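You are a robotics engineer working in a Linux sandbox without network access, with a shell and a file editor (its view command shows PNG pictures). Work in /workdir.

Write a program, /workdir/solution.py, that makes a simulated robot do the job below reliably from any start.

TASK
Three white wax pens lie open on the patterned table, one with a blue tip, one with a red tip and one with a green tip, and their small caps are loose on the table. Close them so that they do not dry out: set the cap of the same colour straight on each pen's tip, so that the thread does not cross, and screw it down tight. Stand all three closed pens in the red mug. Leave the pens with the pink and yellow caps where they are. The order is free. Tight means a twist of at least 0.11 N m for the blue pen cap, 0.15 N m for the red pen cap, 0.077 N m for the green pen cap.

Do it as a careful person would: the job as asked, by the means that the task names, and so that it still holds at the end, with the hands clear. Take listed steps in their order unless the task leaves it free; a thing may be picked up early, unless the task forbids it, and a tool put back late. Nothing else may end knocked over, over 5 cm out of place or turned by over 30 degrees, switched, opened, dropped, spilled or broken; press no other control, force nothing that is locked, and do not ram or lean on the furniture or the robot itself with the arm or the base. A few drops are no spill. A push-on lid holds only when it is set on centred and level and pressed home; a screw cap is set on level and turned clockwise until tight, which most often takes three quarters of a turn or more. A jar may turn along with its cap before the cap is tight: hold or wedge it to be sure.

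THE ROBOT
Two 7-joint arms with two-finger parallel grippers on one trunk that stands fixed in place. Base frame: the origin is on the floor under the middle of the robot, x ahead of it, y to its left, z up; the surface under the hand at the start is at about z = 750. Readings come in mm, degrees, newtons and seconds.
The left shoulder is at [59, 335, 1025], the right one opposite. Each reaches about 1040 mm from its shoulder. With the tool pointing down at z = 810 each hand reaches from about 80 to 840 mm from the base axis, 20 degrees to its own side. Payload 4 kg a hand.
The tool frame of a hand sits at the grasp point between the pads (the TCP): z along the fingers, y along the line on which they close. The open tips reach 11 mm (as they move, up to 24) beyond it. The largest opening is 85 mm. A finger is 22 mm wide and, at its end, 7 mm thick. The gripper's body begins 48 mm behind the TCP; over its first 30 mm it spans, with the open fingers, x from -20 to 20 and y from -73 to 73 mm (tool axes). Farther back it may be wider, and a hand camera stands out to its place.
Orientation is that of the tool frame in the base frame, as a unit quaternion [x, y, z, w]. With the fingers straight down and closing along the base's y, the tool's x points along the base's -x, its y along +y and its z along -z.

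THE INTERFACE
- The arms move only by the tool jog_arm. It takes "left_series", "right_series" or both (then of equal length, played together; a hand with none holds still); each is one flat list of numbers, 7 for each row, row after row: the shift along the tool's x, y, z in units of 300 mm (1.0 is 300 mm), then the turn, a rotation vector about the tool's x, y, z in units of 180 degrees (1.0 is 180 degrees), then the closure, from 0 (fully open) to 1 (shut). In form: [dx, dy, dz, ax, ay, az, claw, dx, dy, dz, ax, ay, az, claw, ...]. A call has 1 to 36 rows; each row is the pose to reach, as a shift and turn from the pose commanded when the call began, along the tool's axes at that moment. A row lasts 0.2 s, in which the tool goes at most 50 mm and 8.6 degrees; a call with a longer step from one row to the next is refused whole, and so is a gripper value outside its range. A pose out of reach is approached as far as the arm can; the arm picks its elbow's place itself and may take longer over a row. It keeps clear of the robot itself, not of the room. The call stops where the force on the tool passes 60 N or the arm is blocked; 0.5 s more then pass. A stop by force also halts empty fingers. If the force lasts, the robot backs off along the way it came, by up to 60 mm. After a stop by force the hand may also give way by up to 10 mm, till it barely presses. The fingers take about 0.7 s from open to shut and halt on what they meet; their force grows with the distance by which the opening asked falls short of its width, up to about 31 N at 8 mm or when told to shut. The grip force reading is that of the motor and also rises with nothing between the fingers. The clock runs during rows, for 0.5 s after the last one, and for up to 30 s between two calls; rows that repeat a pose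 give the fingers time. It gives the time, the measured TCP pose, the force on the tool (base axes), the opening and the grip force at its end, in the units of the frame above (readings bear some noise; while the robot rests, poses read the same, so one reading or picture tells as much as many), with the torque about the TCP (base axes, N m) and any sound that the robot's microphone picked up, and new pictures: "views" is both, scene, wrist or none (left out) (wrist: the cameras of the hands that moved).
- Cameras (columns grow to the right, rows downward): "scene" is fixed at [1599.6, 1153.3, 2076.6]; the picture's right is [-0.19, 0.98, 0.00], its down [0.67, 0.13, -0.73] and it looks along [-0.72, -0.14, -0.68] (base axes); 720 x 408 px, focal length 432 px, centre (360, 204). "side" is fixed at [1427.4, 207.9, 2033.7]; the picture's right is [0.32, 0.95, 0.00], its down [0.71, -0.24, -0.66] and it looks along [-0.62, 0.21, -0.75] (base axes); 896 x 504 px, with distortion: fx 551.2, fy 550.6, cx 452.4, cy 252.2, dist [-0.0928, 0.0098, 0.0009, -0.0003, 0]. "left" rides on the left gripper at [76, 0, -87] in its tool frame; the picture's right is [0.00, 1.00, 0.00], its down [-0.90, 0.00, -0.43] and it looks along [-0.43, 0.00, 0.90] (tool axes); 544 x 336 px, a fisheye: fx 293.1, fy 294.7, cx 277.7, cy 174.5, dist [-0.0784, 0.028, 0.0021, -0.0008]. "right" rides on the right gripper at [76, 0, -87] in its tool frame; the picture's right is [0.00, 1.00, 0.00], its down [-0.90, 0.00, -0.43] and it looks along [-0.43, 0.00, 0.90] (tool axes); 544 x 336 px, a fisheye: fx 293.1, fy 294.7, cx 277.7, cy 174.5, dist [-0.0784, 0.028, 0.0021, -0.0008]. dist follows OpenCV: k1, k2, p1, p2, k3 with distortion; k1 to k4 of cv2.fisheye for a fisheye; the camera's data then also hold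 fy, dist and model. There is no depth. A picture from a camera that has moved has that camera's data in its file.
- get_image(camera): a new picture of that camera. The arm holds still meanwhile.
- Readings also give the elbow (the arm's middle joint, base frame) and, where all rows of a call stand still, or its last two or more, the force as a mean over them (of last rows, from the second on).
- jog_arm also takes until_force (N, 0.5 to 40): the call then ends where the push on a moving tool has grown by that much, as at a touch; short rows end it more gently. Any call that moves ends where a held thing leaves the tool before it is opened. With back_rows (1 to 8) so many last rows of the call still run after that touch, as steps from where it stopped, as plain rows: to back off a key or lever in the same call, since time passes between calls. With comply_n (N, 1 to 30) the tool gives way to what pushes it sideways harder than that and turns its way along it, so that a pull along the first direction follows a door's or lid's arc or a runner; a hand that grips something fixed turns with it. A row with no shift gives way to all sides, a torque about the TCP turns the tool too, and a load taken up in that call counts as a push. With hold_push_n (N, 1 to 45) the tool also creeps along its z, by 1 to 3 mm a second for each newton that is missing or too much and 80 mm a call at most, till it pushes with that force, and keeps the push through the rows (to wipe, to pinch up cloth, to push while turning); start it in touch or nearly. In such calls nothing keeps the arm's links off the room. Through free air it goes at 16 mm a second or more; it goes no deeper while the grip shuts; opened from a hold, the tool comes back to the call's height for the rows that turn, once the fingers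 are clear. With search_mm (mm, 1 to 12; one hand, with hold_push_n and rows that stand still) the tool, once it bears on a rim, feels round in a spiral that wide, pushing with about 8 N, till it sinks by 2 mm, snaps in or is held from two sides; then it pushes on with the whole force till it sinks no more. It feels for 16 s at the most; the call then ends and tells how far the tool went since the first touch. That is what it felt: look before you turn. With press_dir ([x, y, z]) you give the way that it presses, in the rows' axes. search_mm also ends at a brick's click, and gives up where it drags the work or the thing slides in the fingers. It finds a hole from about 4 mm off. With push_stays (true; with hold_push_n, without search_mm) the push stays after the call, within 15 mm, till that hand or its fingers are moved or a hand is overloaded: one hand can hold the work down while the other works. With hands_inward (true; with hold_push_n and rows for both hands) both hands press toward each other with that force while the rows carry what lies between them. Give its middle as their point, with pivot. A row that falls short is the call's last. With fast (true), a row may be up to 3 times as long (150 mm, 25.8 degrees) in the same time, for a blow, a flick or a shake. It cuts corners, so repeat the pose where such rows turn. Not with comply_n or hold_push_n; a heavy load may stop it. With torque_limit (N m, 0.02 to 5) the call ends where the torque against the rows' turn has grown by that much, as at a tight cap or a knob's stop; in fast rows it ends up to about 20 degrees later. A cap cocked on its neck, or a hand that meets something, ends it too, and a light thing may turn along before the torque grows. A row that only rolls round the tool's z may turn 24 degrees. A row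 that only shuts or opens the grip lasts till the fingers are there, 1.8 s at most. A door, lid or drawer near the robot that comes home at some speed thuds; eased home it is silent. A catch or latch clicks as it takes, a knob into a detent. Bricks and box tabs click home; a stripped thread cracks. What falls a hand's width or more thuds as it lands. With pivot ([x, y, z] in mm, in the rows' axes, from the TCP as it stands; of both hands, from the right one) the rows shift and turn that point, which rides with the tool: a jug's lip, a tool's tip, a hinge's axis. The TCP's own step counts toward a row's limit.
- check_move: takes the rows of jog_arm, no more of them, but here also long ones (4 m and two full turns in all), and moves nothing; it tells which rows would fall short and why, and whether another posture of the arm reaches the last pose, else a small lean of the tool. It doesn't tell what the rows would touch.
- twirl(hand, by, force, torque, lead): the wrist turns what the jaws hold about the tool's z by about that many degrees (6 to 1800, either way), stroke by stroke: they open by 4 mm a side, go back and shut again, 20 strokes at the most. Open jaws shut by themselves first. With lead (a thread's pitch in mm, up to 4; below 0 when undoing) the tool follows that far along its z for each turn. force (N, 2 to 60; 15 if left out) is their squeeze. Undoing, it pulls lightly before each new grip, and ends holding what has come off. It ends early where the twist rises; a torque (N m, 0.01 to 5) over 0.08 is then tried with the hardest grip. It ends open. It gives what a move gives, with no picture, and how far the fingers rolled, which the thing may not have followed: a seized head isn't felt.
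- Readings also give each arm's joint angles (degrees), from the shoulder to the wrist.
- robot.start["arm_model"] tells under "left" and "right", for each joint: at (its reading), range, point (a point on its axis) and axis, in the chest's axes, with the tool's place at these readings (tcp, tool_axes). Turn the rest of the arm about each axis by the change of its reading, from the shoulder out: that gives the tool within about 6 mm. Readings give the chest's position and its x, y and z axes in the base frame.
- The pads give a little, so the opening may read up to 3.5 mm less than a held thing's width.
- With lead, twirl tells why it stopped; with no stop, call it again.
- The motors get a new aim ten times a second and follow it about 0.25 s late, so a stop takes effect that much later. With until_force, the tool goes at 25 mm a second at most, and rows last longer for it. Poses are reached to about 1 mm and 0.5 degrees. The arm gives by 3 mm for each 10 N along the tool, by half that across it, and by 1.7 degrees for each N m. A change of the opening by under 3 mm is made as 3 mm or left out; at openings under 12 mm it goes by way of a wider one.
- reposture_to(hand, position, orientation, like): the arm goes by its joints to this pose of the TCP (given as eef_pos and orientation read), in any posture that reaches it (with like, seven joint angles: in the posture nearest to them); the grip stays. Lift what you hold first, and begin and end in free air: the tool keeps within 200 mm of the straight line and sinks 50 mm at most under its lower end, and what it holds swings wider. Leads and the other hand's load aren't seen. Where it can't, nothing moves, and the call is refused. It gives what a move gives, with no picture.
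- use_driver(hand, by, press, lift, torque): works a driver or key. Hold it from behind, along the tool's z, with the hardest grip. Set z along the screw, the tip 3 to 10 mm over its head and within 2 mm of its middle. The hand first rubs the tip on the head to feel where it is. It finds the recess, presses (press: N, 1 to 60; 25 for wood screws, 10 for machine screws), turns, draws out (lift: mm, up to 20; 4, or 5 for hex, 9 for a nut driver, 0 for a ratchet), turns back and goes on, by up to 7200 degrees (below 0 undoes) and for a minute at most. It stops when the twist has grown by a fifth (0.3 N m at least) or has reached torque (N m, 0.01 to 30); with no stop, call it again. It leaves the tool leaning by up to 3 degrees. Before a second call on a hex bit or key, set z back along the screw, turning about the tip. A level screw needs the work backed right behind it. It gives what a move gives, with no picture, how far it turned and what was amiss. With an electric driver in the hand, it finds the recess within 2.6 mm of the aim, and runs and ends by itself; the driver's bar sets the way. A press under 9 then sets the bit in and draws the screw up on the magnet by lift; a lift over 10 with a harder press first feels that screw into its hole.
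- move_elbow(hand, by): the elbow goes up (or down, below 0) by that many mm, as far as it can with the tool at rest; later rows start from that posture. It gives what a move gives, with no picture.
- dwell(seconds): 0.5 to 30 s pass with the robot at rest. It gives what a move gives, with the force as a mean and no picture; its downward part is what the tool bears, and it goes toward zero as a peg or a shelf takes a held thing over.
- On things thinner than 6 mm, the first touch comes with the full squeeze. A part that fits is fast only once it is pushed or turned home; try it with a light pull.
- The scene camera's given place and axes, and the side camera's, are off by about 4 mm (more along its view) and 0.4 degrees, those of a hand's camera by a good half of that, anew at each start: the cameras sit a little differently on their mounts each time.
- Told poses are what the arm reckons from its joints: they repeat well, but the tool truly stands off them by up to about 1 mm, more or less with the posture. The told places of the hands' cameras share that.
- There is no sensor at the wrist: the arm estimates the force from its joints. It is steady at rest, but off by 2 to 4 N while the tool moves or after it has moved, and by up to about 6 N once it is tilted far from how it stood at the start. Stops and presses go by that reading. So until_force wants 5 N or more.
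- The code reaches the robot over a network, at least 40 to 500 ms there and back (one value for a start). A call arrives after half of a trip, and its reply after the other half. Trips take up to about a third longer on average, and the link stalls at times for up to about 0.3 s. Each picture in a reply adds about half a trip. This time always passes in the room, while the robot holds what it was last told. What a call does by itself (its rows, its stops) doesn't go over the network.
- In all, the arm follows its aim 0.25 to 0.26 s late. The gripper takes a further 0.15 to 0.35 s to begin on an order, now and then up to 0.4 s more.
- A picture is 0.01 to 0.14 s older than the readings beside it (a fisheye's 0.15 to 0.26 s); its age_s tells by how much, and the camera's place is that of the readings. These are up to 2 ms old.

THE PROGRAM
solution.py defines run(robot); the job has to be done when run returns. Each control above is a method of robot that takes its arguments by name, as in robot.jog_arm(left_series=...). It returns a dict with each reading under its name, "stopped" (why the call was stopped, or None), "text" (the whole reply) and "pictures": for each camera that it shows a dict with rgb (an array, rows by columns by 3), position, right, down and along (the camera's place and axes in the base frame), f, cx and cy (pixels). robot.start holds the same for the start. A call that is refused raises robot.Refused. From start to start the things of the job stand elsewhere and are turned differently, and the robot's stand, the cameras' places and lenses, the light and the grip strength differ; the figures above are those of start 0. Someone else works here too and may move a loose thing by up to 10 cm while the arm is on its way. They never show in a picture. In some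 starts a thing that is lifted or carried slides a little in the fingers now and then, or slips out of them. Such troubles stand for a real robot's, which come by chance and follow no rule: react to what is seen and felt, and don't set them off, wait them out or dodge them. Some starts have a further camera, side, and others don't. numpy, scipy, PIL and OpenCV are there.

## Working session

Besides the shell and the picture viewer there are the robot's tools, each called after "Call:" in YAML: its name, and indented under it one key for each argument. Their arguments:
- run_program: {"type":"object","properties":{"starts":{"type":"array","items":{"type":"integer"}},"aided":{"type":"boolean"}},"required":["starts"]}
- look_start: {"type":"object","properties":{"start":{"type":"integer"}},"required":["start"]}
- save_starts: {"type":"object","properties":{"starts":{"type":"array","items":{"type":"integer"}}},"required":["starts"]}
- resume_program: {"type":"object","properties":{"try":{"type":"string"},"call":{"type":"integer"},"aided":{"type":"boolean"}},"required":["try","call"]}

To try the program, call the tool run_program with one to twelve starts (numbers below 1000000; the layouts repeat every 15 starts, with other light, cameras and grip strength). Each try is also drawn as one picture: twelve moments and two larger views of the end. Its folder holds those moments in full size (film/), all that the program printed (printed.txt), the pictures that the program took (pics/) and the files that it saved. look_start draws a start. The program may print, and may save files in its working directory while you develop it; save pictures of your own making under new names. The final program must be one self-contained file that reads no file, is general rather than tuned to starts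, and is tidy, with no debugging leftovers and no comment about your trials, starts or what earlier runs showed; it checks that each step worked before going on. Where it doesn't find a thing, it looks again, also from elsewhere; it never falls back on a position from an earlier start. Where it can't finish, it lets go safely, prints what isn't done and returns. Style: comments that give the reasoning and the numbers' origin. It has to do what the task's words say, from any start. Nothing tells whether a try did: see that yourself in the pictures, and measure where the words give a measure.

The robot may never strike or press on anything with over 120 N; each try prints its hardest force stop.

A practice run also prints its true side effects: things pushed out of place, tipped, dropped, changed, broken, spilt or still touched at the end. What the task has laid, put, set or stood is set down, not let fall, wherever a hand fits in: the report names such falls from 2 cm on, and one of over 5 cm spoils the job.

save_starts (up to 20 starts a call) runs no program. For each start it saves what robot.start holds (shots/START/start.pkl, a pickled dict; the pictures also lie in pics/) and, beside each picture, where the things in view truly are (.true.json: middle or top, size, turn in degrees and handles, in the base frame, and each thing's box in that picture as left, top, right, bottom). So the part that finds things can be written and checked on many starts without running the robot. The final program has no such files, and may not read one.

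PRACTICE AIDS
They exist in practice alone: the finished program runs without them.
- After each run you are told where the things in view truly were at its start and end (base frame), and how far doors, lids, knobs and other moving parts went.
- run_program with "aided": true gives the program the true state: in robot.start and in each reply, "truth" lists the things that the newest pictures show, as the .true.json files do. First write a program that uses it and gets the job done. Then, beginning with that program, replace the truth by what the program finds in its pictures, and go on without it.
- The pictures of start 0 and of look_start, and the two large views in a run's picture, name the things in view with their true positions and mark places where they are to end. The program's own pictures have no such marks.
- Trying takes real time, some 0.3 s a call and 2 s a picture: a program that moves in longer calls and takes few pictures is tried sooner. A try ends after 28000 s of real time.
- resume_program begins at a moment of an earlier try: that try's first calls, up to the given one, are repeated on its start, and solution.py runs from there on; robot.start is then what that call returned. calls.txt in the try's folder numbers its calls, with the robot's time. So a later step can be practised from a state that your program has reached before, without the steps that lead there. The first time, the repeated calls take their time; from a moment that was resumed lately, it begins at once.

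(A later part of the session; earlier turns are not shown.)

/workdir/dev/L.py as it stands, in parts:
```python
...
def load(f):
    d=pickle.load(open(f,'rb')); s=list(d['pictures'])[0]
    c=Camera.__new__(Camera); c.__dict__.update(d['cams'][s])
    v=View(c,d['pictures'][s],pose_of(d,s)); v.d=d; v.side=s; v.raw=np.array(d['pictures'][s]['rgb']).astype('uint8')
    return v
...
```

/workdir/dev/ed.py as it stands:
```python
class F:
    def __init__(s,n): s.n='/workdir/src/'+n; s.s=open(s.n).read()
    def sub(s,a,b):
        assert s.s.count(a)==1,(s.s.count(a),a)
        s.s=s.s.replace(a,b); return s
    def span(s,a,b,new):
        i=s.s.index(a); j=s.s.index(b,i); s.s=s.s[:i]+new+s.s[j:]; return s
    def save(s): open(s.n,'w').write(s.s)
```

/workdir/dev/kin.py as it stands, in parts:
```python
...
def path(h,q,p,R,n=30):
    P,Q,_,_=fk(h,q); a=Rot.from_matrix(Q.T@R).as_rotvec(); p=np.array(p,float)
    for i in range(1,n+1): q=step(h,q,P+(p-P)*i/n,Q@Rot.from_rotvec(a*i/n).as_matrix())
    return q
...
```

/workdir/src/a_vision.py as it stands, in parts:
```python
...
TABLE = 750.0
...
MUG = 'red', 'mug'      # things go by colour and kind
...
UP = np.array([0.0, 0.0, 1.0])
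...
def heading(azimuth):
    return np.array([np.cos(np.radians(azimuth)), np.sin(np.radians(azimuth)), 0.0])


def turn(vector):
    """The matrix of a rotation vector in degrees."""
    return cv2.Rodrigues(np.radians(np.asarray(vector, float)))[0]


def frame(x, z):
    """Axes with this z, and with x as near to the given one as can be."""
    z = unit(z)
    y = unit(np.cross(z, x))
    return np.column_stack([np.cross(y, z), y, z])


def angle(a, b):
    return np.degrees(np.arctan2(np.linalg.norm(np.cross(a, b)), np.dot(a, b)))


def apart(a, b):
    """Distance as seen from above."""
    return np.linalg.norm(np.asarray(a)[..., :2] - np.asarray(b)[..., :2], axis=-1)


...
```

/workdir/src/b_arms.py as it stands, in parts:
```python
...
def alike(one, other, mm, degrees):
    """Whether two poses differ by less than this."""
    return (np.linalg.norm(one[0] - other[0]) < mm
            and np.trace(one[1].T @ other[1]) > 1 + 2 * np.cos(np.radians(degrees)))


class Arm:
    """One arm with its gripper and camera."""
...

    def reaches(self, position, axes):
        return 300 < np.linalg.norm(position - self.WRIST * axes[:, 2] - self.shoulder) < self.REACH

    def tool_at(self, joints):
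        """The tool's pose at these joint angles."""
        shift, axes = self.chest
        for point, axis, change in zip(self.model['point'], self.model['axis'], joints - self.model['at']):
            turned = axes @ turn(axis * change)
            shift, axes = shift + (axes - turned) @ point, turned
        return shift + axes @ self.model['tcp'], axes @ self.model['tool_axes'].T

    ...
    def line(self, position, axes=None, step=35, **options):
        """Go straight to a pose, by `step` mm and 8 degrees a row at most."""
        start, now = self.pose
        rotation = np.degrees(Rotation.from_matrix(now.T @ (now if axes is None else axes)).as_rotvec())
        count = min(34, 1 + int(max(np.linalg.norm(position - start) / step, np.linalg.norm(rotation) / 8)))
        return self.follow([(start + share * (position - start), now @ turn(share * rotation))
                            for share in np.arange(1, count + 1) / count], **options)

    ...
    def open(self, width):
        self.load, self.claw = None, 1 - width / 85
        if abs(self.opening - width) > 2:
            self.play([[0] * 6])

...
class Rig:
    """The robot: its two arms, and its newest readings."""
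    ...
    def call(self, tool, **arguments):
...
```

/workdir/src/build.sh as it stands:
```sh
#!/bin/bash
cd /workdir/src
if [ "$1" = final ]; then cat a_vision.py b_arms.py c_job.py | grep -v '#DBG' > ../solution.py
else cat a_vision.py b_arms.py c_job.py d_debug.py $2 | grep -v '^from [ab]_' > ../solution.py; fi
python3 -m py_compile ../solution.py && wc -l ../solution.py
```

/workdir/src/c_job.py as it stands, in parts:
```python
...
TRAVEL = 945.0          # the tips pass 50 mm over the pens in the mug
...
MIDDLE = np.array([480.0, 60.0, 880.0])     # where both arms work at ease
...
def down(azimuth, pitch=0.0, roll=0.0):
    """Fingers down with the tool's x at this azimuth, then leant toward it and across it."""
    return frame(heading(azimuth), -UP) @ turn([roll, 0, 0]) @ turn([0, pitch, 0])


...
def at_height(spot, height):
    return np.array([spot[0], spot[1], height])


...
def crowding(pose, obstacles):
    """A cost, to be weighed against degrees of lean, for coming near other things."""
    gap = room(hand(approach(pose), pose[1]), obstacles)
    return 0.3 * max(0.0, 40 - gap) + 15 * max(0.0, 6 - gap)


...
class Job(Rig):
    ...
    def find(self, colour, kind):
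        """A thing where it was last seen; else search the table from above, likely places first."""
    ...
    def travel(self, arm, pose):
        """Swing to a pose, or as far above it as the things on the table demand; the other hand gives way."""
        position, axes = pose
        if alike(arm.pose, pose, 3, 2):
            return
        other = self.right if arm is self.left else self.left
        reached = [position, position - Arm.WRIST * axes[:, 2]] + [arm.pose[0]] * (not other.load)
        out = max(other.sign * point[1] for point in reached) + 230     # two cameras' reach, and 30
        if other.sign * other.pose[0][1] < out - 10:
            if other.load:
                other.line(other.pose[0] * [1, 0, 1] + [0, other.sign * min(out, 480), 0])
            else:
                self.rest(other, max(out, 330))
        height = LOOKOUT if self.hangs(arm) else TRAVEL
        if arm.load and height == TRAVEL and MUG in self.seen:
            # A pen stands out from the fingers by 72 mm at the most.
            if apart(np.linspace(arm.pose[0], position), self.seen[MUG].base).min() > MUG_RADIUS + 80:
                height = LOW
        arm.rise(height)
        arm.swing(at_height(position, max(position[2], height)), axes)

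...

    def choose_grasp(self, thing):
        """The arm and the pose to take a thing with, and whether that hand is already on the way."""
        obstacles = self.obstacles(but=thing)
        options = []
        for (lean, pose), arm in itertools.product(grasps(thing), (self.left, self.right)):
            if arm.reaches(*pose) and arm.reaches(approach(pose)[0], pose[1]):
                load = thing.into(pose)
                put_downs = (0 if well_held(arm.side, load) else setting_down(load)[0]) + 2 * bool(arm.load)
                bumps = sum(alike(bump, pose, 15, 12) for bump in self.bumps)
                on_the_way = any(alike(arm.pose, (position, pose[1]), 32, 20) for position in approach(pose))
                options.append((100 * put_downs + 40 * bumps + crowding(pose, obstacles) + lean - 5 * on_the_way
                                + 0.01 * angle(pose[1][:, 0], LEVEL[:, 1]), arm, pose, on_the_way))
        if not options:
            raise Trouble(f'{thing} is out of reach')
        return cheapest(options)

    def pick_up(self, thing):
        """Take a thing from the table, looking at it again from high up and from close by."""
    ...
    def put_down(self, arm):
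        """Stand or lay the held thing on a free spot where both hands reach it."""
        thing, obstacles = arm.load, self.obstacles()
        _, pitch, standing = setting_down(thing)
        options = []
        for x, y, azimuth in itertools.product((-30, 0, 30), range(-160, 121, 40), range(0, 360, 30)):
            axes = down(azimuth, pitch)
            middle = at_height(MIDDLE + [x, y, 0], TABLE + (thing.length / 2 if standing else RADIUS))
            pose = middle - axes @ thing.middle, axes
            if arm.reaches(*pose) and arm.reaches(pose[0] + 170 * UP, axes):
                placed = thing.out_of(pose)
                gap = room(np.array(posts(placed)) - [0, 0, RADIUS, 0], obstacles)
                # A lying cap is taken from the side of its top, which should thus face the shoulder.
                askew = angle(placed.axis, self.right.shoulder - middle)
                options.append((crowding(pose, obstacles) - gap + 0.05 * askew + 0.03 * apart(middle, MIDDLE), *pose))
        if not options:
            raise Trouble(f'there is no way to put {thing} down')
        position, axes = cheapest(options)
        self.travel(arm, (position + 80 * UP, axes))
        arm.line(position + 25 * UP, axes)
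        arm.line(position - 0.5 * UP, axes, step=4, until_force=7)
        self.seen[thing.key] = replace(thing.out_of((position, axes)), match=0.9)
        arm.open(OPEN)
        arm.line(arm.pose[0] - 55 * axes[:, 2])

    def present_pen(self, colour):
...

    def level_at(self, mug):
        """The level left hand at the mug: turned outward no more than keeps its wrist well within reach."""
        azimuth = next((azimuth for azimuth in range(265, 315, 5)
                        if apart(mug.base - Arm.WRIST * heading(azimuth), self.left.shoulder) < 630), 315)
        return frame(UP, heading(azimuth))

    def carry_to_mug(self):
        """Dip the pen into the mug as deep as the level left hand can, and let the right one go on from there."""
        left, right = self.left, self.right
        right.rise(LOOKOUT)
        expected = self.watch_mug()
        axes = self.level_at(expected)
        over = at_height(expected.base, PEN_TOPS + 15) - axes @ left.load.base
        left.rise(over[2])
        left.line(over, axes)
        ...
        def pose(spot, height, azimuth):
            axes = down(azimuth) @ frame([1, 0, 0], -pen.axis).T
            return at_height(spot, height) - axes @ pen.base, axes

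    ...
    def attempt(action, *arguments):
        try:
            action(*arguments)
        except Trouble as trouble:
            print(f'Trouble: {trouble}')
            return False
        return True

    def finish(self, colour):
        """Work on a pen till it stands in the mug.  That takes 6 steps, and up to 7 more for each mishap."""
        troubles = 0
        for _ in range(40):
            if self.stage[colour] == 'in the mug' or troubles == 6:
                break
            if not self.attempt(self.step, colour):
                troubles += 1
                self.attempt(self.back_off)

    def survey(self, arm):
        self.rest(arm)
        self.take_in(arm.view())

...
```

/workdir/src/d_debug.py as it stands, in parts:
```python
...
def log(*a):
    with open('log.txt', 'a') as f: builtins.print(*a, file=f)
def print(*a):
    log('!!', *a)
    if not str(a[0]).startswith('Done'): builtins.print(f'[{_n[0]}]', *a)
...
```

```bash
cd /workdir && grep '^E' runs/019_start11/log.txt | cut -c1-150; awk '/== carry_to_mug/,/== stand_in_mug/' runs/018_start11/log.txt | grep 'jog_arm l\|==' | cut -c1-260; for s in 2 4 1 14 9; do echo $s; awk '/== carry_to_mug/,/== stand_in_mug/' runs/018_start$s/log.txt | grep 'jog_arm l' | tail -2| cut -c1-160; done
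```

```text
E down [ 257.9  380.  1393. ] [-12.  29. -26. 105.  16.  50.  74.]
E level [ 269.8  693.1 1062.9] [-59.  85. -52.  85. -20.  77. 128.]
E raised [ 362.9  589.9 1159.2] [-40.  72. -15.  86. -48.  95. 154.]
E middle [ 426.9  483.2 1162. ] [-22.  71. -25. 101. -67.  71. 163.]
E over (336, -289) [ 339.1  108.8 1249.9] [  39.   58.   -7.  110. -126.   78.  173.]
E dip [ 316.2   38.3 1186.1] [  50.   67.    8.  106. -132.   91.  170.]
E back [ 345.8   54.9 1164.9] [  45.   70.   24.  120. -120.  114.  175.]
E middle [ 450.  289. 1177.] [  7.  68.  17. 102. -88. 107. 171.]
E over (711, -251) [ 419.1  169.1 1174.1] [  25.   69.   -4.   68. -126.   58.  149.]
E dip [ 433.   160.9 1120. ] [  25.   77.   -4.   65. -128.   61.  154.]
E back [ 443.9  232.  1166.8] [  15.   70.   -2.   88. -124.   76.  164.]
E middle [ 447.1  331.9 1189.1] [  0.  67.   8. 102. -84.  98. 170.]
E over (480, -390) [ 370.9   91.9 1180. ] [  38.   68.   -7.   70. -115.   63.  147.]
E dip [ 385.1   82.  1123.9] [  38.   76.   -7.   67. -116.   65.  151.]
E back [ 417.   154.2 1160.9] [  27.   71.   -4.   85. -110.   78.  159.]
E middle [ 448.  339. 1187.] [ -0.  67.   7. 101. -83.  98. 169.]
E over (386, -154) [ 391.  211. 1256.] [  21.   57.   -5.  116. -108.   84.  175.]
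E dip [ 388.   119.  1183.9] [  34.   68.   12.  113. -114.  101.  175.]
E back [ 390.8  105.9 1157. ] [  35.   71.   29.  117. -110.  118.  176.]
E middle [ 450.2  306.1 1181. ] [  4.  68.  14. 102. -86. 104. 170.]
== carry_to_mug cpu 16 real 324
  [56] 122.8 jog_arm l [479.2 230.2 880.1] op 21.6 40.3 F [ 2.   0.2 -2.6] [-52  82 -46  92 -29  71 137]
  [60] 137.1 jog_arm l [478.7 390.7 879.9] op 21.6 85.1 F [ 0.7 -1.1 -0.9] [-60  83 -43  71 -23  95 131]
  [66] 152.9 jog_arm l [478.9 390.6 927.5] op 21.6 85.1 F [ 1.5  1.  -4.3] [-61  78 -45  74 -25  96 128]
  [67] 157.9 jog_arm l [ 340.8 -278.6  928.5] op 21.6 85.1 F [ 1.4  0.2 -0.8] [  3 116 -97 107 -28 -16 143]
  [69] 160.1 jog_arm l [ 336.6 -274.   927.7] op 21.6 85.1 F [ 0.9 -0.9 -0.6] [  2 116 -97 108 -28 -18 142]
  [70] 163.5 jog_arm l [ 338.2 -273.9  869.1] op 21.6 85.1 F [0.5 1.5 0.5] [  0 120 -91 104 -20 -10 141] the left upper arm leant on something, up to 10 N
  [77] 173.4 jog_arm l [ 337.8 -273.7  869.6] op 32.5 22.4 F [0.4 0.8 0. ] [  0 120 -91 104 -20 -10 141] the left upper arm leant on something, up to 14 N
  [78] 175.4 jog_arm l [ 349.3 -134.1  868.2] op 32.5 22.4 F [ 1.1 -1.5 -2.2] [-22 115 -78 117 -19  -2 137] the left upper arm leant on something, up to 17 N
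== stand_in_mug the red mug cpu 20 real 464
== carry_to_mug cpu 29 real 723
  [138] 296.9 jog_arm l [479.6  59.5 927.5] op 21.6 40.3 F [ 1.9  1.6 -2.5] [-42  86 -64 103 -30  42 131]
  [139] 300.2 jog_arm l [ 338.5 -275.5  926.7] op 21.6 40.3 F [ 1.4  1.9 -2.4] [  2 115 -96 107 -28 -16 142]
  [141] 302.1 jog_arm l [ 334.3 -256.3  927.6] op 21.6 40.3 F [ 0.8 -0.3 -2.4] [  0 116 -96 110 -28 -17 142]
  [142] 305.2 jog_arm l [ 337.1 -254.5  875.4] op 21.6 40.3 F [-0.1  2.9 -7.6] [ -2 120 -91 108 -22 -13 143] the left upper arm leant on something, up to 61 N hardest press of base, trunk or arm so far: 57 N stops so far: 1 stopped in row 13 (left hand): the a
  [143] 306.5 jog_arm l [ 335.1 -255.9  878.3] op 21.6 40.3 F [ 1.   0.1 -1.8] [ -2 120 -92 108 -22 -14 143] the left upper arm leant on something, up to 27 N hardest press of base, trunk or arm so far: 57 N stops so far: 1
  [149] 314.8 jog_arm l [ 335.1 -255.7  878.5] op 32.5 22.4 F [ 0.4  0.2 -1.6] [ -2 120 -92 108 -22 -14 143] hardest press of base, trunk or arm so far: 57 N stops so far: 1
  [150] 316.9 jog_arm l [ 347.7 -116.3  878.8] op 32.5 22.4 F [ 1.7 -1.3  0.4] [-25 114 -78 120 -21  -4 139] hardest press of base, trunk or arm so far: 57 N stops so far: 1
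== stand_in_mug the red mug cpu 30 real 787
== carry_to_mug cpu 36 real 986
  [210] 435.0 jog_arm l [478.8  59.  927.5] op 21.6 40.3 F [ 1.9 -0.2 -3.1] [-41  84 -61 103 -36  44 135] hardest press of base, trunk or arm so far: 57 N stops so far: 1
  [211] 438.2 jog_arm l [ 336.6 -271.4  926.9] op 21.6 40.3 F [ 1.1 -0.4 -1.1] [  2 115 -96 108 -27 -16 140] hardest press of base, trunk or arm so far: 57 N stops so far: 1
  [213] 440.0 jog_arm l [ 339.6 -256.7  927.9] op 21.6 40.3 F [ 0.6 -0.8 -1.1] [ -1 114 -95 110 -27 -16 140] hardest press of base, trunk or arm so far: 57 N stops so far: 1
  [214] 443.4 jog_arm l [ 339.8 -256.8  867.5] op 21.6 40.3 F [ 1.4  1.3 -0.8] [ -2 120 -90 106 -22 -10 141] the left upper arm leant on something, up to 5 N hardest press of base, trunk or arm so far: 57 N stops so far: 1
== back_off cpu 37 real 1013
  [219] 451.8 jog_arm l [ 339.1 -256.4  927.9] op 21.6 40.3 F [ 2.5  1.3 -2.3] [ -1 114 -94 110 -23 -16 136] the left upper arm leant on something, up to 17 N hardest press of base, trunk or arm so far: 57 N stops so far: 2
  [220] 454.8 jog_arm l [480.5  59.4 928.8] op 21.6 40.3 F [ 0.8  0.  -2.6] [-43  88 -67 103 -26  41 127] hardest press of base, trunk or arm so far: 57 N stops so far: 2
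== carry_to_mug cpu 37 real 1025
  [222] 460.4 jog_arm l [ 336.4 -271.8  927.7] op 21.6 40.3 F [ 2.   2.6 -1.8] [  2 115 -95 108 -24 -16 137] hardest press of base, trunk or arm so far: 57 N stops so far: 2
  [224] 462.1 jog_arm l [ 341.9 -256.4  927.4] op 21.6 40.3 F [ 0.2  0.8 -3. ] [ -1 113 -93 109 -24 -14 137] hardest press of base, trunk or arm so far: 57 N stops so far: 2
  [225] 465.6 jog_arm l [ 340.5 -256.   868.1] op 21.6 40.3 F [ 1.8 -1.2 -0.6] [ -2 120 -90 106 -19 -10 138] hardest press of base, trunk or arm so far: 57 N stops so far: 2
  [231] 473.6 jog_arm l [ 340.5 -255.9  868.2] op 32.5 22.4 F [ 0.8 -0.6 -0.4] [ -2 120 -90 106 -19 -10 138] hardest press of base, trunk or arm so far: 57 N stops so far: 2
  [232] 475.6 jog_arm l [ 353.4 -117.   868. ] op 32.5 22.4 F [ 3.  -0.7 -1.2] [-25 114 -77 118 -17   0 134] hardest press of base, trunk or arm so far: 57 N stops so far: 2
== stand_in_mug the red mug cpu 37 real 1057
2
  [208] 418.9 jog_arm l [ 561.2 -191.4  867.6] op 32.3 22.4 F [-0.4  0.6  2.7] [ -6  96 -68  72 -38  36 133]
  [209] 420.9 jog_arm l [572.4 -51.7 867.9] op 32.3 22.4 F [ 0.2 -0.6  2.1] [-22  94 -63  79 -33  46 130]
4
  [211] 412.9 jog_arm l [ 498.  -150.3  868. ] op 32.0 22.4 F [-2.4 -3.1 -2.5] [-15  99 -71  90 -38  25 140]
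  [212] 414.8 jog_arm l [510.5 -11.  868. ] op 32.0 22.4 F [-2.8 -3.1 -2.2] [-31  93 -62  94 -33  39 136]
1
  [209] 439.4 jog_arm l [ 389.8 -121.5  868. ] op 31.9 22.4 F [-0.7  0.1 -0.1] [-23 108 -75 111 -40   8 152]
  [210] 441.5 jog_arm l [401.4  18.7 867.7] op 31.9 22.4 F [-0.3 -1.  -0.4] [-41  95 -60 114 -36  29 147]
14
  [65] 132.2 jog_arm l [ 668.8 -152.6  868.4] op 32.0 22.4 F [-0.6  1.2 -0.9] [ -8  97 -69  62 -36  37 128]
  [66] 134.1 jog_arm l [656.4 -13.  868.3] op 32.0 22.4 F [-1.8 -0.1 -1.6] [-24  94 -64  72 -34  44 128]
9
  [141] 288.1 jog_arm l [ 393.2 -314.7  868.2] op 32.5 22.4 F [ 1.9  2.4 -0.4] [  5 114 -90  90 -27  -1 141]
  [142] 290.1 jog_arm l [ 405.4 -175.4  868.2] op 32.5 22.4 F [ 0.   0.6 -0.9] [-16 111 -80 105 -24   5 137]
```

```bash
cd /workdir && cat > dev/k1.py <<'E'
import sys,pickle; sys.path.insert(0,'src')
from c_job import *
np.set_printoptions(precision=0,suppress=True,linewidth=200)
class R: start=pickle.load(open('shots/0/start.pkl','rb'))
rig=Rig(R); 
def elbow(arm,joints):
    shift,axes=arm.chest
    for i,(point,axis,change) in enumerate(zip(arm.model['point'],arm.model['axis'],joints-arm.model['at'])):
        if i==3: return shift+axes@point
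        turned=axes@turn(axis*change); shift,axes=shift+(axes-turned)@point,turned
def ik(arm,pos,axes,ez,q0):
    def c(q):
        at,t=arm.tool_at(q); return np.concatenate([at-pos,200*(t-axes).ravel(),[elbow(arm,q)[2]-ez]])
    return least_squares(c,q0).x
if __name__=='__main__':
  for m in ((336,-289),(377,-163),(396,-346),(521,-390),(711,-251),(480,60)):
    for az in (250,265,280):
        ax=frame(UP,heading(az)); 
        for back in (0,140):
            pos=at_height(m,868)-(15+back)*ax[:,2]
            print(m,az,back,*[f'{ez}:{ik(rig.left,pos,ax,ez,[0,80,-50,100,-60,50,150])}' for ez in (950,1020,1090)])
E
python3 dev/k1.py
```

```text
(336, -289) 250 0 950:[  3. 101. -74.  89. -36.  22. 139.] 1020:[  7.  91. -60.  89. -64.  33. 158.] 1090:[ 14.  82. -43.  90. -81.  48. 166.]
(336, -289) 250 140 950:[-15. 101. -72.  95. -16.  31. 123.] 1020:[-11.  91. -60.  95. -43.  38. 144.] 1090:[ -4.  82. -44.  95. -63.  51. 158.]
(336, -289) 265 0 950:[   3.  101.  -70.  104. -121.   23.  225.] 1020:[   7.   91.  -58.  104. -116.   35.  210.] 1090:[  14.   82.  -44.  105. -116.   50.  200.]
(336, -289) 265 140 950:[-18. 101. -65. 117. -99.  19. 210.] 1020:[-13.  91. -55. 117. -99.  33. 204.] 1090:[  -5.   82.  -42.  118. -101.   50.  199.]
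(336, -289) 280 0 950:[  10.  101.  -67.  114. -146.   51.  249.] 1020:[  15.   91.  -56.  114. -143.   59.  234.] 1090:[  22.   82.  -43.  114. -143.   69.  220.]
(336, -289) 280 140 950:[  -6.  101.  -55.  134. -136.   57.  251.] 1020:[   2.   91.  -45.  134. -131.   69.  238.] 1090:[  13.   82.  -30.  134. -130.   85.  224.]
(377, -163) 250 0 950:[-15. 101. -72.  96. -17.  30. 124.] 1020:[-11.  91. -60.  96. -45.  37. 146.] 1090:[ -4.  82. -44.  96. -64.  51. 159.]
(377, -163) 250 140 950:[-31. 101. -73.  93.  -4.  46. 113.] 1020:[-27.  91. -60.  93. -25.  50. 131.] 1090:[-20.  82. -44.  94. -46.  60. 147.]
(377, -163) 265 0 950:[-17. 101. -67. 112. -87.  17. 195.] 1020:[-12.  91. -57. 112. -92.  31. 195.] 1090:[ -5.  82. -43. 112. -97.  48. 193.]
(377, -163) 265 140 950:[-39. 101. -66. 116. -30.  21. 143.] 1020:[-34.  91. -55. 116. -57.  31. 167.] 1090:[-27.  82. -42. 117. -71.  46. 179.]
(377, -163) 280 0 950:[ -12.  101.  -62.  124. -135.   41.  245.] 1020:[  -6.   91.  -52.  124. -129.   52.  231.] 1090:[   3.   82.  -39.  124. -126.   66.  218.]
(377, -163) 280 140 950:[ -37.  101.  -53.  136. -117.   32.  239.] 1020:[ -28.   91.  -42.  136. -109.   48.  228.] 1090:[ -15.   81.  -27.  137. -106.   68.  220.]
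(396, -346) 250 0 950:[ 11. 101. -77.  70. -23.  31. 123.] 1020:[ 15.  91. -58.  70. -54.  40. 141.] 1090:[ 23.  82. -34.  70. -80.  56. 150.]
(396, -346) 250 140 950:[ -6. 101. -76.  77. -13.  39. 117.] 1020:[ -2.  91. -59.  78. -40.  45. 135.] 1090:[  5.  82. -39.  78. -65.  59. 147.]
(396, -346) 265 0 950:[  9. 101. -74.  87. -94.  17. 194.] 1020:[  12.   91.  -60.   87. -100.   30.  189.] 1090:[  19.   82.  -43.   88. -108.   46.  182.]
(396, -346) 265 140 950:[-11. 101. -70. 103. -77.  16. 182.] 1020:[ -7.  91. -59. 103. -88.  30. 186.] 1090:[  0.  82. -45. 103. -96.  46. 185.]
(396, -346) 280 0 950:[  13.  101.  -72.   99. -144.   38.  243.] 1020:[  17.   91.  -59.   99. -140.   47.  226.] 1090:[  24.   82.  -44.   99. -140.   57.  211.]
(396, -346) 280 140 950:[  -4.  101.  -64.  120. -139.   44.  246.] 1020:[   1.   91.  -54.  120. -134.   54.  232.] 1090:[   9.   82.  -41.  121. -132.   67.  218.]
(521, -390) 250 0 950:[ 29. 101. -72.  19. -22.  64. 108.] 1020:[  37.   91.    4.   27. -101.   76.  118.] 1090:[  37.   83.    3.   43. -102.   74.  127.]
(521, -390) 250 140 950:[ 10. 101. -77.  35. -12.  65. 108.] 1020:[ 16.  91. -34.  36. -59.  74. 121.] 1090:[ 25.  82.   2.  47. -95.  85. 129.]
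(521, -390) 265 0 950:[ 16. 101. -78.  55. -33.  27. 128.] 1020:[ 20.  91. -54.  55. -69.  38. 144.] 1090:[  33.   81.  -15.   56. -105.   60.  145.]
(521, -390) 265 140 950:[ -3. 101. -76.  74. -28.  27. 128.] 1020:[  0.  91. -59.  74. -59.  37. 147.] 1090:[  8.  82. -37.  75. -82.  53. 155.]
(521, -390) 280 0 950:[  15.  101.  -76.   73. -115.   19.  210.] 1020:[  18.   91.  -59.   73. -117.   31.  196.] 1090:[  27.   82.  -37.   73. -124.   46.  181.]
(521, -390) 280 140 950:[  -4.  101.  -72.   97. -123.   23.  224.] 1020:[  -0.   91.  -60.   97. -118.   35.  209.] 1090:[   7.   82.  -44.   97. -120.   49.  197.]
(711, -251) 250 0 950:[  22.  101. -157.   -2.   66.   79.  102.] 1020:[ 21.  92.   6.  17. -96.  81. 109.] 1090:[ 21.  85.   3.  31. -94.  79. 116.]
(711, -251) 250 140 950:[  12.  101. -157.   -1.   69.   88.  102.] 1020:[ 11.  92.   7.  16. -93.  90. 109.] 1090:[ 11.  85.   4.  30. -89.  87. 116.]
(711, -251) 265 0 950:[  22.  100.   26.    5. -120.   75.  105.] 1020:[  22.   91.    4.   24. -101.   74.  116.] 1090:[  22.   83.    3.   40. -102.   72.  124.]
(711, -251) 265 140 950:[  1. 101. -74.  23. -16.  72. 107.] 1020:[ 10.  91.   4.  28. -96.  87. 118.] 1090:[ 11.  83.   3.  44. -95.  83. 126.]
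(711, -251) 280 0 950:[  4. 101. -78.  48. -29.  31. 123.] 1020:[  8.  91. -50.  49. -68.  42. 139.] 1090:[  25.   81.    2.   52. -116.   66.  138.]
(711, -251) 280 140 950:[-16. 101. -77.  69. -25.  30. 125.] 1020:[-13.  91. -58.  69. -57.  39. 143.] 1090:[ -4.  82. -34.  69. -83.  55. 151.]
(480, 60) 250 0 950:[-37. 101. -75.  82.   1.  64. 108.] 1020:[-33.  91. -60.  82. -18.  66. 123.] 1090:[-26.  82. -41.  82. -38.  74. 138.]
(480, 60) 250 140 950:[-42. 101. -77.  64.   4.  87. 106.] 1020:[-39.  91. -57.  64. -16.  89. 120.] 1090:[-29.  81. -29.  64. -39.  97. 136.]
(480, 60) 265 0 950:[-46. 101. -71.  99.  -5.  41. 115.] 1020:[-42.  91. -59.  99. -28.  46. 135.] 1090:[-35.  82. -44.  99. -48.  56. 151.]
(480, 60) 265 140 950:[-59. 101. -74.  89.   3.  63. 108.] 1020:[-55.  91. -60.  89. -15.  65. 124.] 1090:[-48.  82. -43.  89. -33.  71. 140.]
(480, 60) 280 0 950:[-52. 101. -66. 115. -33.  20. 145.] 1020:[-47.  91. -56. 115. -59.  31. 168.] 1090:[-39.  82. -43. 115. -73.  46. 179.]
(480, 60) 280 140 950:[-72. 101. -68. 111.  -2.  39. 116.] 1020:[-67.  91. -57. 111. -24.  43. 138.] 1090:[-60.  82. -44. 111. -44.  52. 156.]
```

```bash
cd /workdir && cat > /tmp/e.py <<'E'
import sys; sys.path.insert(0,'/workdir/dev')
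from ed import F
f=F('b_arms.py')
f.span("    def reaches(self","    def tool_at",'''    def wrist(self, position, axes):
        return position - self.WRIST * axes[:, 2]

    def reaches(self, position, axes):
        """Whether the arm spans a pose, with the wrist ahead of the trunk or above it."""
        wrist = self.wrist(position, axes)
        return 300 < np.linalg.norm(wrist - self.shoulder) < self.REACH and (wrist[0] > 270 or wrist[2] > 1150)

    def strain(self, position, axes):
        """A cost, to be weighed against degrees of lean, for bending the elbow by well over a right angle."""
        return 0.1 * max(0.0, 500 - np.linalg.norm(self.wrist(position, axes) - self.shoulder))

''')
f.sub('''        start, now = self.pose
        rotation =''','''        elbow = self.rig.readings[self.side + '_elbow'][2]
        if elbow < TABLE + 170:     # the arm picks its elbow's place with no regard for the table
            self.rig.call('move_elbow', hand=self.side, by=TABLE + 250 - elbow)
        start, now = self.pose
        rotation =''')
f.save()
f=F('c_job.py')
f.sub("reached = [position, position - Arm.WRIST * axes[:, 2]]","reached = [position, arm.wrist(*pose)]")
f.sub('''        if arm.load and height == TRAVEL and MUG in self.seen:
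            # A pen stands out from the fingers by 72 mm at the most.
''','''        # A swing that tilts the hand sags on its way.  A pen stands out from the fingers by 72 mm at the most.
        if arm.load and height == TRAVEL and MUG in self.seen and angle(arm.pose[1][2], axes[2]) < 45:
''')
f.sub('''                bumps = sum(alike(bump, pose, 15, 12) for bump in self.bumps)
''','')
f.sub('''                options.append((100 * put_downs + 40 * bumps + crowding(pose, obstacles) + lean - 5 * on_the_way
''','''                options.append((100 * put_downs + self.awkwardness(arm, pose, obstacles) + lean - 5 * on_the_way
''')
f.sub('''    def choose_grasp(self''','''    def awkwardness(self, arm, pose, obstacles):
        bumps = sum(alike(bump, pose, 35, 12) for bump in self.bumps)
        return 40 * bumps + crowding(pose, obstacles) + arm.strain(*pose)

    def choose_grasp(self''')
f.sub('''                options.append((crowding(pose, obstacles) - gap + 0.05 * askew + 0.03 * apart(middle, MIDDLE), *pose))
''','''                options.append((self.awkwardness(arm, pose, obstacles) - gap + 0.05 * askew
                                + 0.03 * apart(middle, MIDDLE), *pose))
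''')
f.sub('''        self.travel(arm, (position + 80 * UP, axes))
        arm.line(position + 25 * UP, axes)
''','''        try:
            self.travel(arm, (position + 80 * UP, axes))
            arm.line(position + 25 * UP, axes)
        except Trouble:
            self.bumps.append((position, axes))
            raise
''')
f.span('''    def level_at(self''','''    def carry_to_mug''','''    def level_at(self, mug):
        """The level left hand at the mug, its wrist as far out as is well within reach.

        With the wrist nearer in, the last joint runs to its end and the elbow sinks to make up for it.
        """
        azimuth = next((azimuth for azimuth in range(240, 315, 5)
                        if apart(mug.base - Arm.WRIST * heading(azimuth), self.left.shoulder) < 620), 315)
        return frame(UP, heading(azimuth))

''')
f.sub("for _ in range(40):\n            if self.stage[colour] == 'in the mug' or troubles == 6:","for _ in range(60):\n            if self.stage[colour] == 'in the mug' or troubles == 8:")
f.save()
E
python3 /tmp/e.py
cat > dev/t6.py <<'E'

# ---- practice: scramble the caps, then do the job
_run0 = Job.run
def _t6(self):
    global grasps, setting_down
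    right = self.right
    for arm in (self.left, right): self.survey(arm)
    g0, s0 = grasps, setting_down
    def lay(colour):
        global grasps, setting_down
        grasps = lambda t: [(l, p) for l, p in g0(t) if l == 60]
        self.pick_up(self.find(colour, 'cap'))
        setting_down = lambda load: (1, -30, False)
        self.put_down(right if right.load else self.left)
    def upend(colour):
        global grasps, setting_down
        grasps = lambda t: [(l, p) for l, p in g0(t) if l == 30 and p[1][2, 0] < -0.3 and t.axis @ p[1][:, 2] > 0.3]
        self.pick_up(self.find(colour, 'cap'))
        setting_down = lambda load: (1, 60, True)
        self.put_down(right if right.load else self.left)
    for colour, up in (('green', True), ('blue', False)):
        ok = self.attempt(lay, colour); grasps, setting_down = g0, s0
        if ok and up: self.attempt(upend, colour)
        grasps, setting_down = g0, s0
    log('== scrambled')
    self.seen = {}; self.bumps = []
    _run0(self)
Job.run = _t6
E
src/build.sh debug /workdir/dev/t6.py; python3 - <<'E'
import sys; sys.path.insert(0,'/workdir/src')
from c_job import *
print(down(0,-30).round(2))
E
```

```text
1412 ../solution.py
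[[ 0.87  0.   -0.5 ]
 [ 0.   -1.    0.  ]
 [-0.5   0.   -0.87]]
```

```bash
cd /workdir && sed -i 's/angle(arm.pose\[1\]\[2\], axes\[2\]) < 45/angle(arm.pose[1][2], axes[2]) < 20/' src/c_job.py && src/build.sh debug /workdir/dev/t6.py
```

```text
1412 ../solution.py
```

Call:
run_program:
  starts: [11,3,7,5]
  aided: true

```text
start 11: the program ran to its end; ended at 752 s after 325 calls; force stops 0; side effects: none; picture: runs/020_start11/film.png
truly, at the start (base frame, mm): blue wax pen middle [699.0, 63.0, 761.0], turned 110.0 degrees; mug top [336.0, -289.0, 757.0], turned -35.0 degrees; drying block middle [-141.0, 2073.0, 823.0], turned -87.0 degrees; red wax pen middle [385.0, 230.0, 761.0], turned -90.0 degrees; green wax pen middle [385.0, 30.0, 761.0], turned -90.0 degrees; blue pen cap middle [565.0, -90.0, 764.0], turned -90.0 degrees; red pen cap middle [360.0, 130.0, 764.0], turned -90.0 degrees; sponge middle [570.0, -320.0, 766.0]; plain candle middle [679.0, 158.0, 761.0], turned 101.0 degrees; green pen cap middle [360.0, -70.0, 764.0], turned -90.0 degrees; mug middle [351.0, -299.0, 797.0], turned -35.0 degrees; stained paper towel middle [678.0, 87.0, 750.0], its own corners [[796.0, 75.0, 750.0], [638.0, 198.0, 750.0], [561.0, 99.0, 750.0], [719.0, -24.0, 750.0]], 100% lying open; dial middle [570.0, -450.0, 798.0], turned to 0.0 degrees (shut 0.0, open 355.0); pink wax pen middle [610.0, 500.0, 761.0], turned 84.0 degrees; gold palette middle [781.0, 245.0, 756.0], turned -90.0 degrees; paper tissue middle [752.0, 356.0, 750.0], its own corners [[809.0, 402.0, 750.0], [689.0, 395.0, 750.0], [695.0, 310.0, 750.0], [814.0, 317.0, 750.0]], 100% lying open
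truly, at the end (base frame, mm): blue wax pen middle [315.0, -286.0, 812.0], turned -15.0 degrees; mug top [336.0, -289.0, 757.0], turned -35.0 degrees; drying block middle [-141.0, 2073.0, 823.0], turned -87.0 degrees; red wax pen middle [345.0, -270.0, 812.0], turned 75.0 degrees; green wax pen middle [346.0, -307.0, 812.0], turned -15.0 degrees; green pen cap middle [346.0, -307.0, 858.0], turned -87.0 degrees; red pen cap middle [345.0, -270.0, 858.0], turned 156.0 degrees; blue pen cap middle [315.0, -286.0, 857.0], turned 133.0 degrees; mug middle [351.0, -299.0, 797.0], turned -35.0 degrees; dial middle [570.0, -450.0, 798.0], turned to 0.0 degrees (shut 0.0, open 355.0); sponge middle [570.0, -320.0, 766.0]; kitchen timer middle [570.0, -450.0, 767.0], turned -90.0 degrees; pink wax pen middle [610.0, 500.0, 761.0], turned 84.0 degrees; pink pen cap middle [655.0, 496.0, 761.0], turned 84.0 degrees; plain candle middle [679.0, 158.0, 761.0], turned 101.0 degrees; yellow wax pen middle [645.0, 558.0, 761.0], turned 97.0 degrees
truly, parts that move: dial turns from 0 (shut) to 355 (open) degrees: 0 at the start, 0 to 0 on the way, 0 at the end
[168] Trouble: reposture_to was refused: it found no way there; nothing moved

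start 3: the program ran to its end; ended at 756 s after 324 calls; force stops 0; side effects: none; picture: runs/020_start3/film.png
truly, at the start (base frame, mm): blue wax pen middle [799.0, 63.0, 761.0], turned 110.0 degrees; mug top [521.0, -390.0, 757.0], turned 155.0 degrees; drying block middle [67.0, 2051.0, 823.0], turned 33.0 degrees; red wax pen middle [485.0, 230.0, 761.0], turned -90.0 degrees; green wax pen middle [485.0, 30.0, 761.0], turned -90.0 degrees; red pen cap middle [460.0, 130.0, 764.0], turned -90.0 degrees; mug middle [505.0, -382.0, 797.0], turned 155.0 degrees; green pen cap middle [460.0, -70.0, 764.0], turned -90.0 degrees; sponge middle [670.0, -320.0, 766.0]; blue pen cap middle [665.0, -90.0, 764.0], turned -90.0 degrees; dial middle [670.0, -450.0, 798.0], turned to 0.0 degrees (shut 0.0, open 355.0); plain candle middle [779.0, 158.0, 761.0], turned 101.0 degrees; kitchen timer middle [670.0, -450.0, 767.0], turned -90.0 degrees; stained paper towel middle [778.0, 87.0, 750.0], its own corners [[896.0, 75.0, 750.0], [738.0, 198.0, 750.0], [661.0, 99.0, 750.0], [819.0, -24.0, 750.0]], 100% lying open; pink wax pen middle [710.0, 500.0, 761.0], turned 84.0 degrees; pink pen cap middle [755.0, 496.0, 761.0], turned 84.0 degrees
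truly, at the end (base frame, mm): blue wax pen middle [502.0, -398.0, 812.0], turned 28.0 degrees; drying block middle [67.0, 2051.0, 823.0], turned 33.0 degrees; red wax pen middle [515.0, -368.0, 812.0], turned 105.0 degrees; green wax pen middle [538.0, -397.0, 812.0], turned 16.0 degrees; red pen cap middle [515.0, -368.0, 858.0], turned -171.0 degrees; blue pen cap middle [502.0, -398.0, 858.0], turned 124.0 degrees; green pen cap middle [538.0, -397.0, 858.0], turned 77.0 degrees; mug middle [505.0, -382.0, 797.0], turned 155.0 degrees; dial middle [670.0, -450.0, 798.0], turned to 0.0 degrees (shut 0.0, open 355.0); sponge middle [670.0, -320.0, 766.0]; kitchen timer middle [670.0, -450.0, 767.0], turned -90.0 degrees; pink wax pen middle [710.0, 500.0, 761.0], turned 84.0 degrees
truly, parts that move: dial turns from 0 (shut) to 355 (open) degrees: 0 at the start, 0 to 0 on the way, 0 at the end

start 7: the program ran to its end; ended at 1141 s after 537 calls; force stops 0; side effects: none; picture: runs/020_start7/film.png
truly, at the start (base frame, mm): blue wax pen middle [799.0, 13.0, 761.0], turned 110.0 degrees; mug top [476.0, -366.0, 757.0], turned -65.0 degrees; drying block middle [102.0, 1991.0, 823.0], turned -77.0 degrees; red wax pen middle [485.0, 180.0, 761.0], turned -90.0 degrees; green wax pen middle [485.0, -20.0, 761.0], turned -90.0 degrees; mug middle [484.0, -382.0, 797.0], turned -65.0 degrees; red pen cap middle [460.0, 80.0, 764.0], turned -90.0 degrees; sponge middle [670.0, -370.0, 766.0]; dial middle [670.0, -500.0, 798.0], turned to 0.0 degrees (shut 0.0, open 355.0); kitchen timer middle [670.0, -500.0, 767.0], turned -90.0 degrees; green pen cap middle [460.0, -120.0, 764.0], turned -90.0 degrees; blue pen cap middle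 [665.0, -140.0, 764.0], turned -90.0 degrees; plain candle middle [779.0, 108.0, 761.0], turned 101.0 degrees; stained paper towel middle [778.0, 37.0, 750.0], its own corners [[896.0, 25.0, 750.0], [738.0, 148.0, 750.0], [661.0, 49.0, 750.0], [819.0, -74.0, 750.0]], 100% lying open; pink wax pen middle [710.0, 450.0, 761.0], turned 84.0 degrees; pink pen cap middle [755.0, 446.0, 761.0], turned 84.0 degrees
truly, at the end (base frame, mm): blue wax pen middle [455.0, -371.0, 812.0], turned 19.0 degrees; mug top [476.0, -366.0, 757.0], turned -65.0 degrees; drying block middle [102.0, 1991.0, 823.0], turned -77.0 degrees; red wax pen middle [478.0, -344.0, 812.0], turned -74.0 degrees; green wax pen middle [493.0, -374.0, 812.0], turned 5.0 degrees; blue pen cap middle [455.0, -371.0, 858.0], turned 108.0 degrees; red pen cap middle [478.0, -344.0, 857.0], turned -122.0 degrees; green pen cap middle [493.0, -374.0, 858.0], turned 81.0 degrees; mug middle [484.0, -382.0, 797.0], turned -65.0 degrees; sponge middle [670.0, -370.0, 766.0]; dial middle [670.0, -500.0, 798.0], turned to 0.0 degrees (shut 0.0, open 355.0); kitchen timer middle [670.0, -500.0, 767.0], turned -90.0 degrees; pink wax pen middle [710.0, 450.0, 761.0], turned 84.0 degrees
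truly, parts that move: dial turns from 0 (shut) to 355 (open) degrees: 0 at the start, 0 to 0 on the way, 0 at the end
[5] Trouble: reposture_to was refused: it found no way there; nothing moved
[35] Trouble: the blue open pen is not where it was seen
[263] Trouble: the red cap does not go straight on
[307] Trouble: the red cap does not go straight on
[344] Trouble: the red cap does not go straight on
[381] Trouble: the red cap does not go straight on
[425] Trouble: the red cap does not go straight on
[474] Trouble: the red cap does not go straight on

start 5: the program ran to its end; ended at 867 s after 399 calls; force stops 0; side effects: none; picture: runs/020_start5/film.png
truly, at the start (base frame, mm): blue wax pen middle [749.0, 13.0, 761.0], turned 110.0 degrees; mug top [711.0, -251.0, 757.0], turned 75.0 degrees; drying block middle [-51.0, 1990.0, 823.0], turned -82.0 degrees; red wax pen middle [435.0, 180.0, 761.0], turned -90.0 degrees; green wax pen middle [435.0, -20.0, 761.0], turned -90.0 degrees; sponge middle [620.0, -370.0, 766.0]; dial middle [620.0, -500.0, 798.0], turned to 0.0 degrees (shut 0.0, open 355.0); mug middle [716.0, -234.0, 797.0], turned 75.0 degrees; red pen cap middle [410.0, 80.0, 764.0], turned -90.0 degrees; kitchen timer middle [620.0, -500.0, 767.0], turned -90.0 degrees; blue pen cap middle [615.0, -140.0, 764.0], turned -90.0 degrees; green pen cap middle [410.0, -120.0, 764.0], turned -90.0 degrees; plain candle middle [729.0, 108.0, 761.0], turned 101.0 degrees; stained paper towel middle [728.0, 37.0, 750.0], its own corners [[846.0, 25.0, 750.0], [688.0, 148.0, 750.0], [611.0, 49.0, 750.0], [769.0, -74.0, 750.0]], 100% lying open; gold palette middle [831.0, 195.0, 756.0], turned -90.0 degrees; paper tissue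 middle [802.0, 306.0, 750.0], its own corners [[859.0, 352.0, 750.0], [739.0, 345.0, 750.0], [745.0, 260.0, 750.0], [864.0, 267.0, 750.0]], 100% lying open
truly, at the end (base frame, mm): blue wax pen middle [696.0, -266.0, 812.0], turned 39.0 degrees; mug top [711.0, -251.0, 757.0], turned 75.0 degrees; drying block middle [-51.0, 1990.0, 823.0], turned -82.0 degrees; red wax pen middle [698.0, -233.0, 812.0], turned 125.0 degrees; green wax pen middle [730.0, -252.0, 812.0], turned 35.0 degrees; sponge middle [620.0, -370.0, 766.0]; blue pen cap middle [696.0, -266.0, 858.0], turned -122.0 degrees; red pen cap middle [698.0, -233.0, 857.0], turned -159.0 degrees; dial middle [620.0, -500.0, 798.0], turned to 0.0 degrees (shut 0.0, open 355.0); kitchen timer middle [620.0, -500.0, 767.0], turned -90.0 degrees; green pen cap middle [730.0, -252.0, 858.0], turned 0.0 degrees; pink wax pen middle [660.0, 450.0, 761.0], turned 84.0 degrees; mug middle [716.0, -234.0, 797.0], turned 75.0 degrees; pink pen cap middle [705.0, 446.0, 761.0], turned 84.0 degrees; short candle middle [650.0, 562.0, 761.0], turned 101.0 degrees; yellow wax pen middle [695.0, 508.0, 761.0], turned 97.0 degrees
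truly, parts that move: dial turns from 0 (shut) to 355 (open) degrees: 0 at the start, 0 to 0 on the way, 0 at the end; kitchen scale tare button slides from 0 (shut) to 2 (open) mm: -0 at the start, -0 to -0 on the way, -0 at the end
[15] Trouble: the green cap slipped out of the right hand
[81] Trouble: the blue cap slipped out of the right hand
[133] Trouble: the blue cap slipped out of the right hand
[153] Trouble: the blue cap slipped out of the right hand
```

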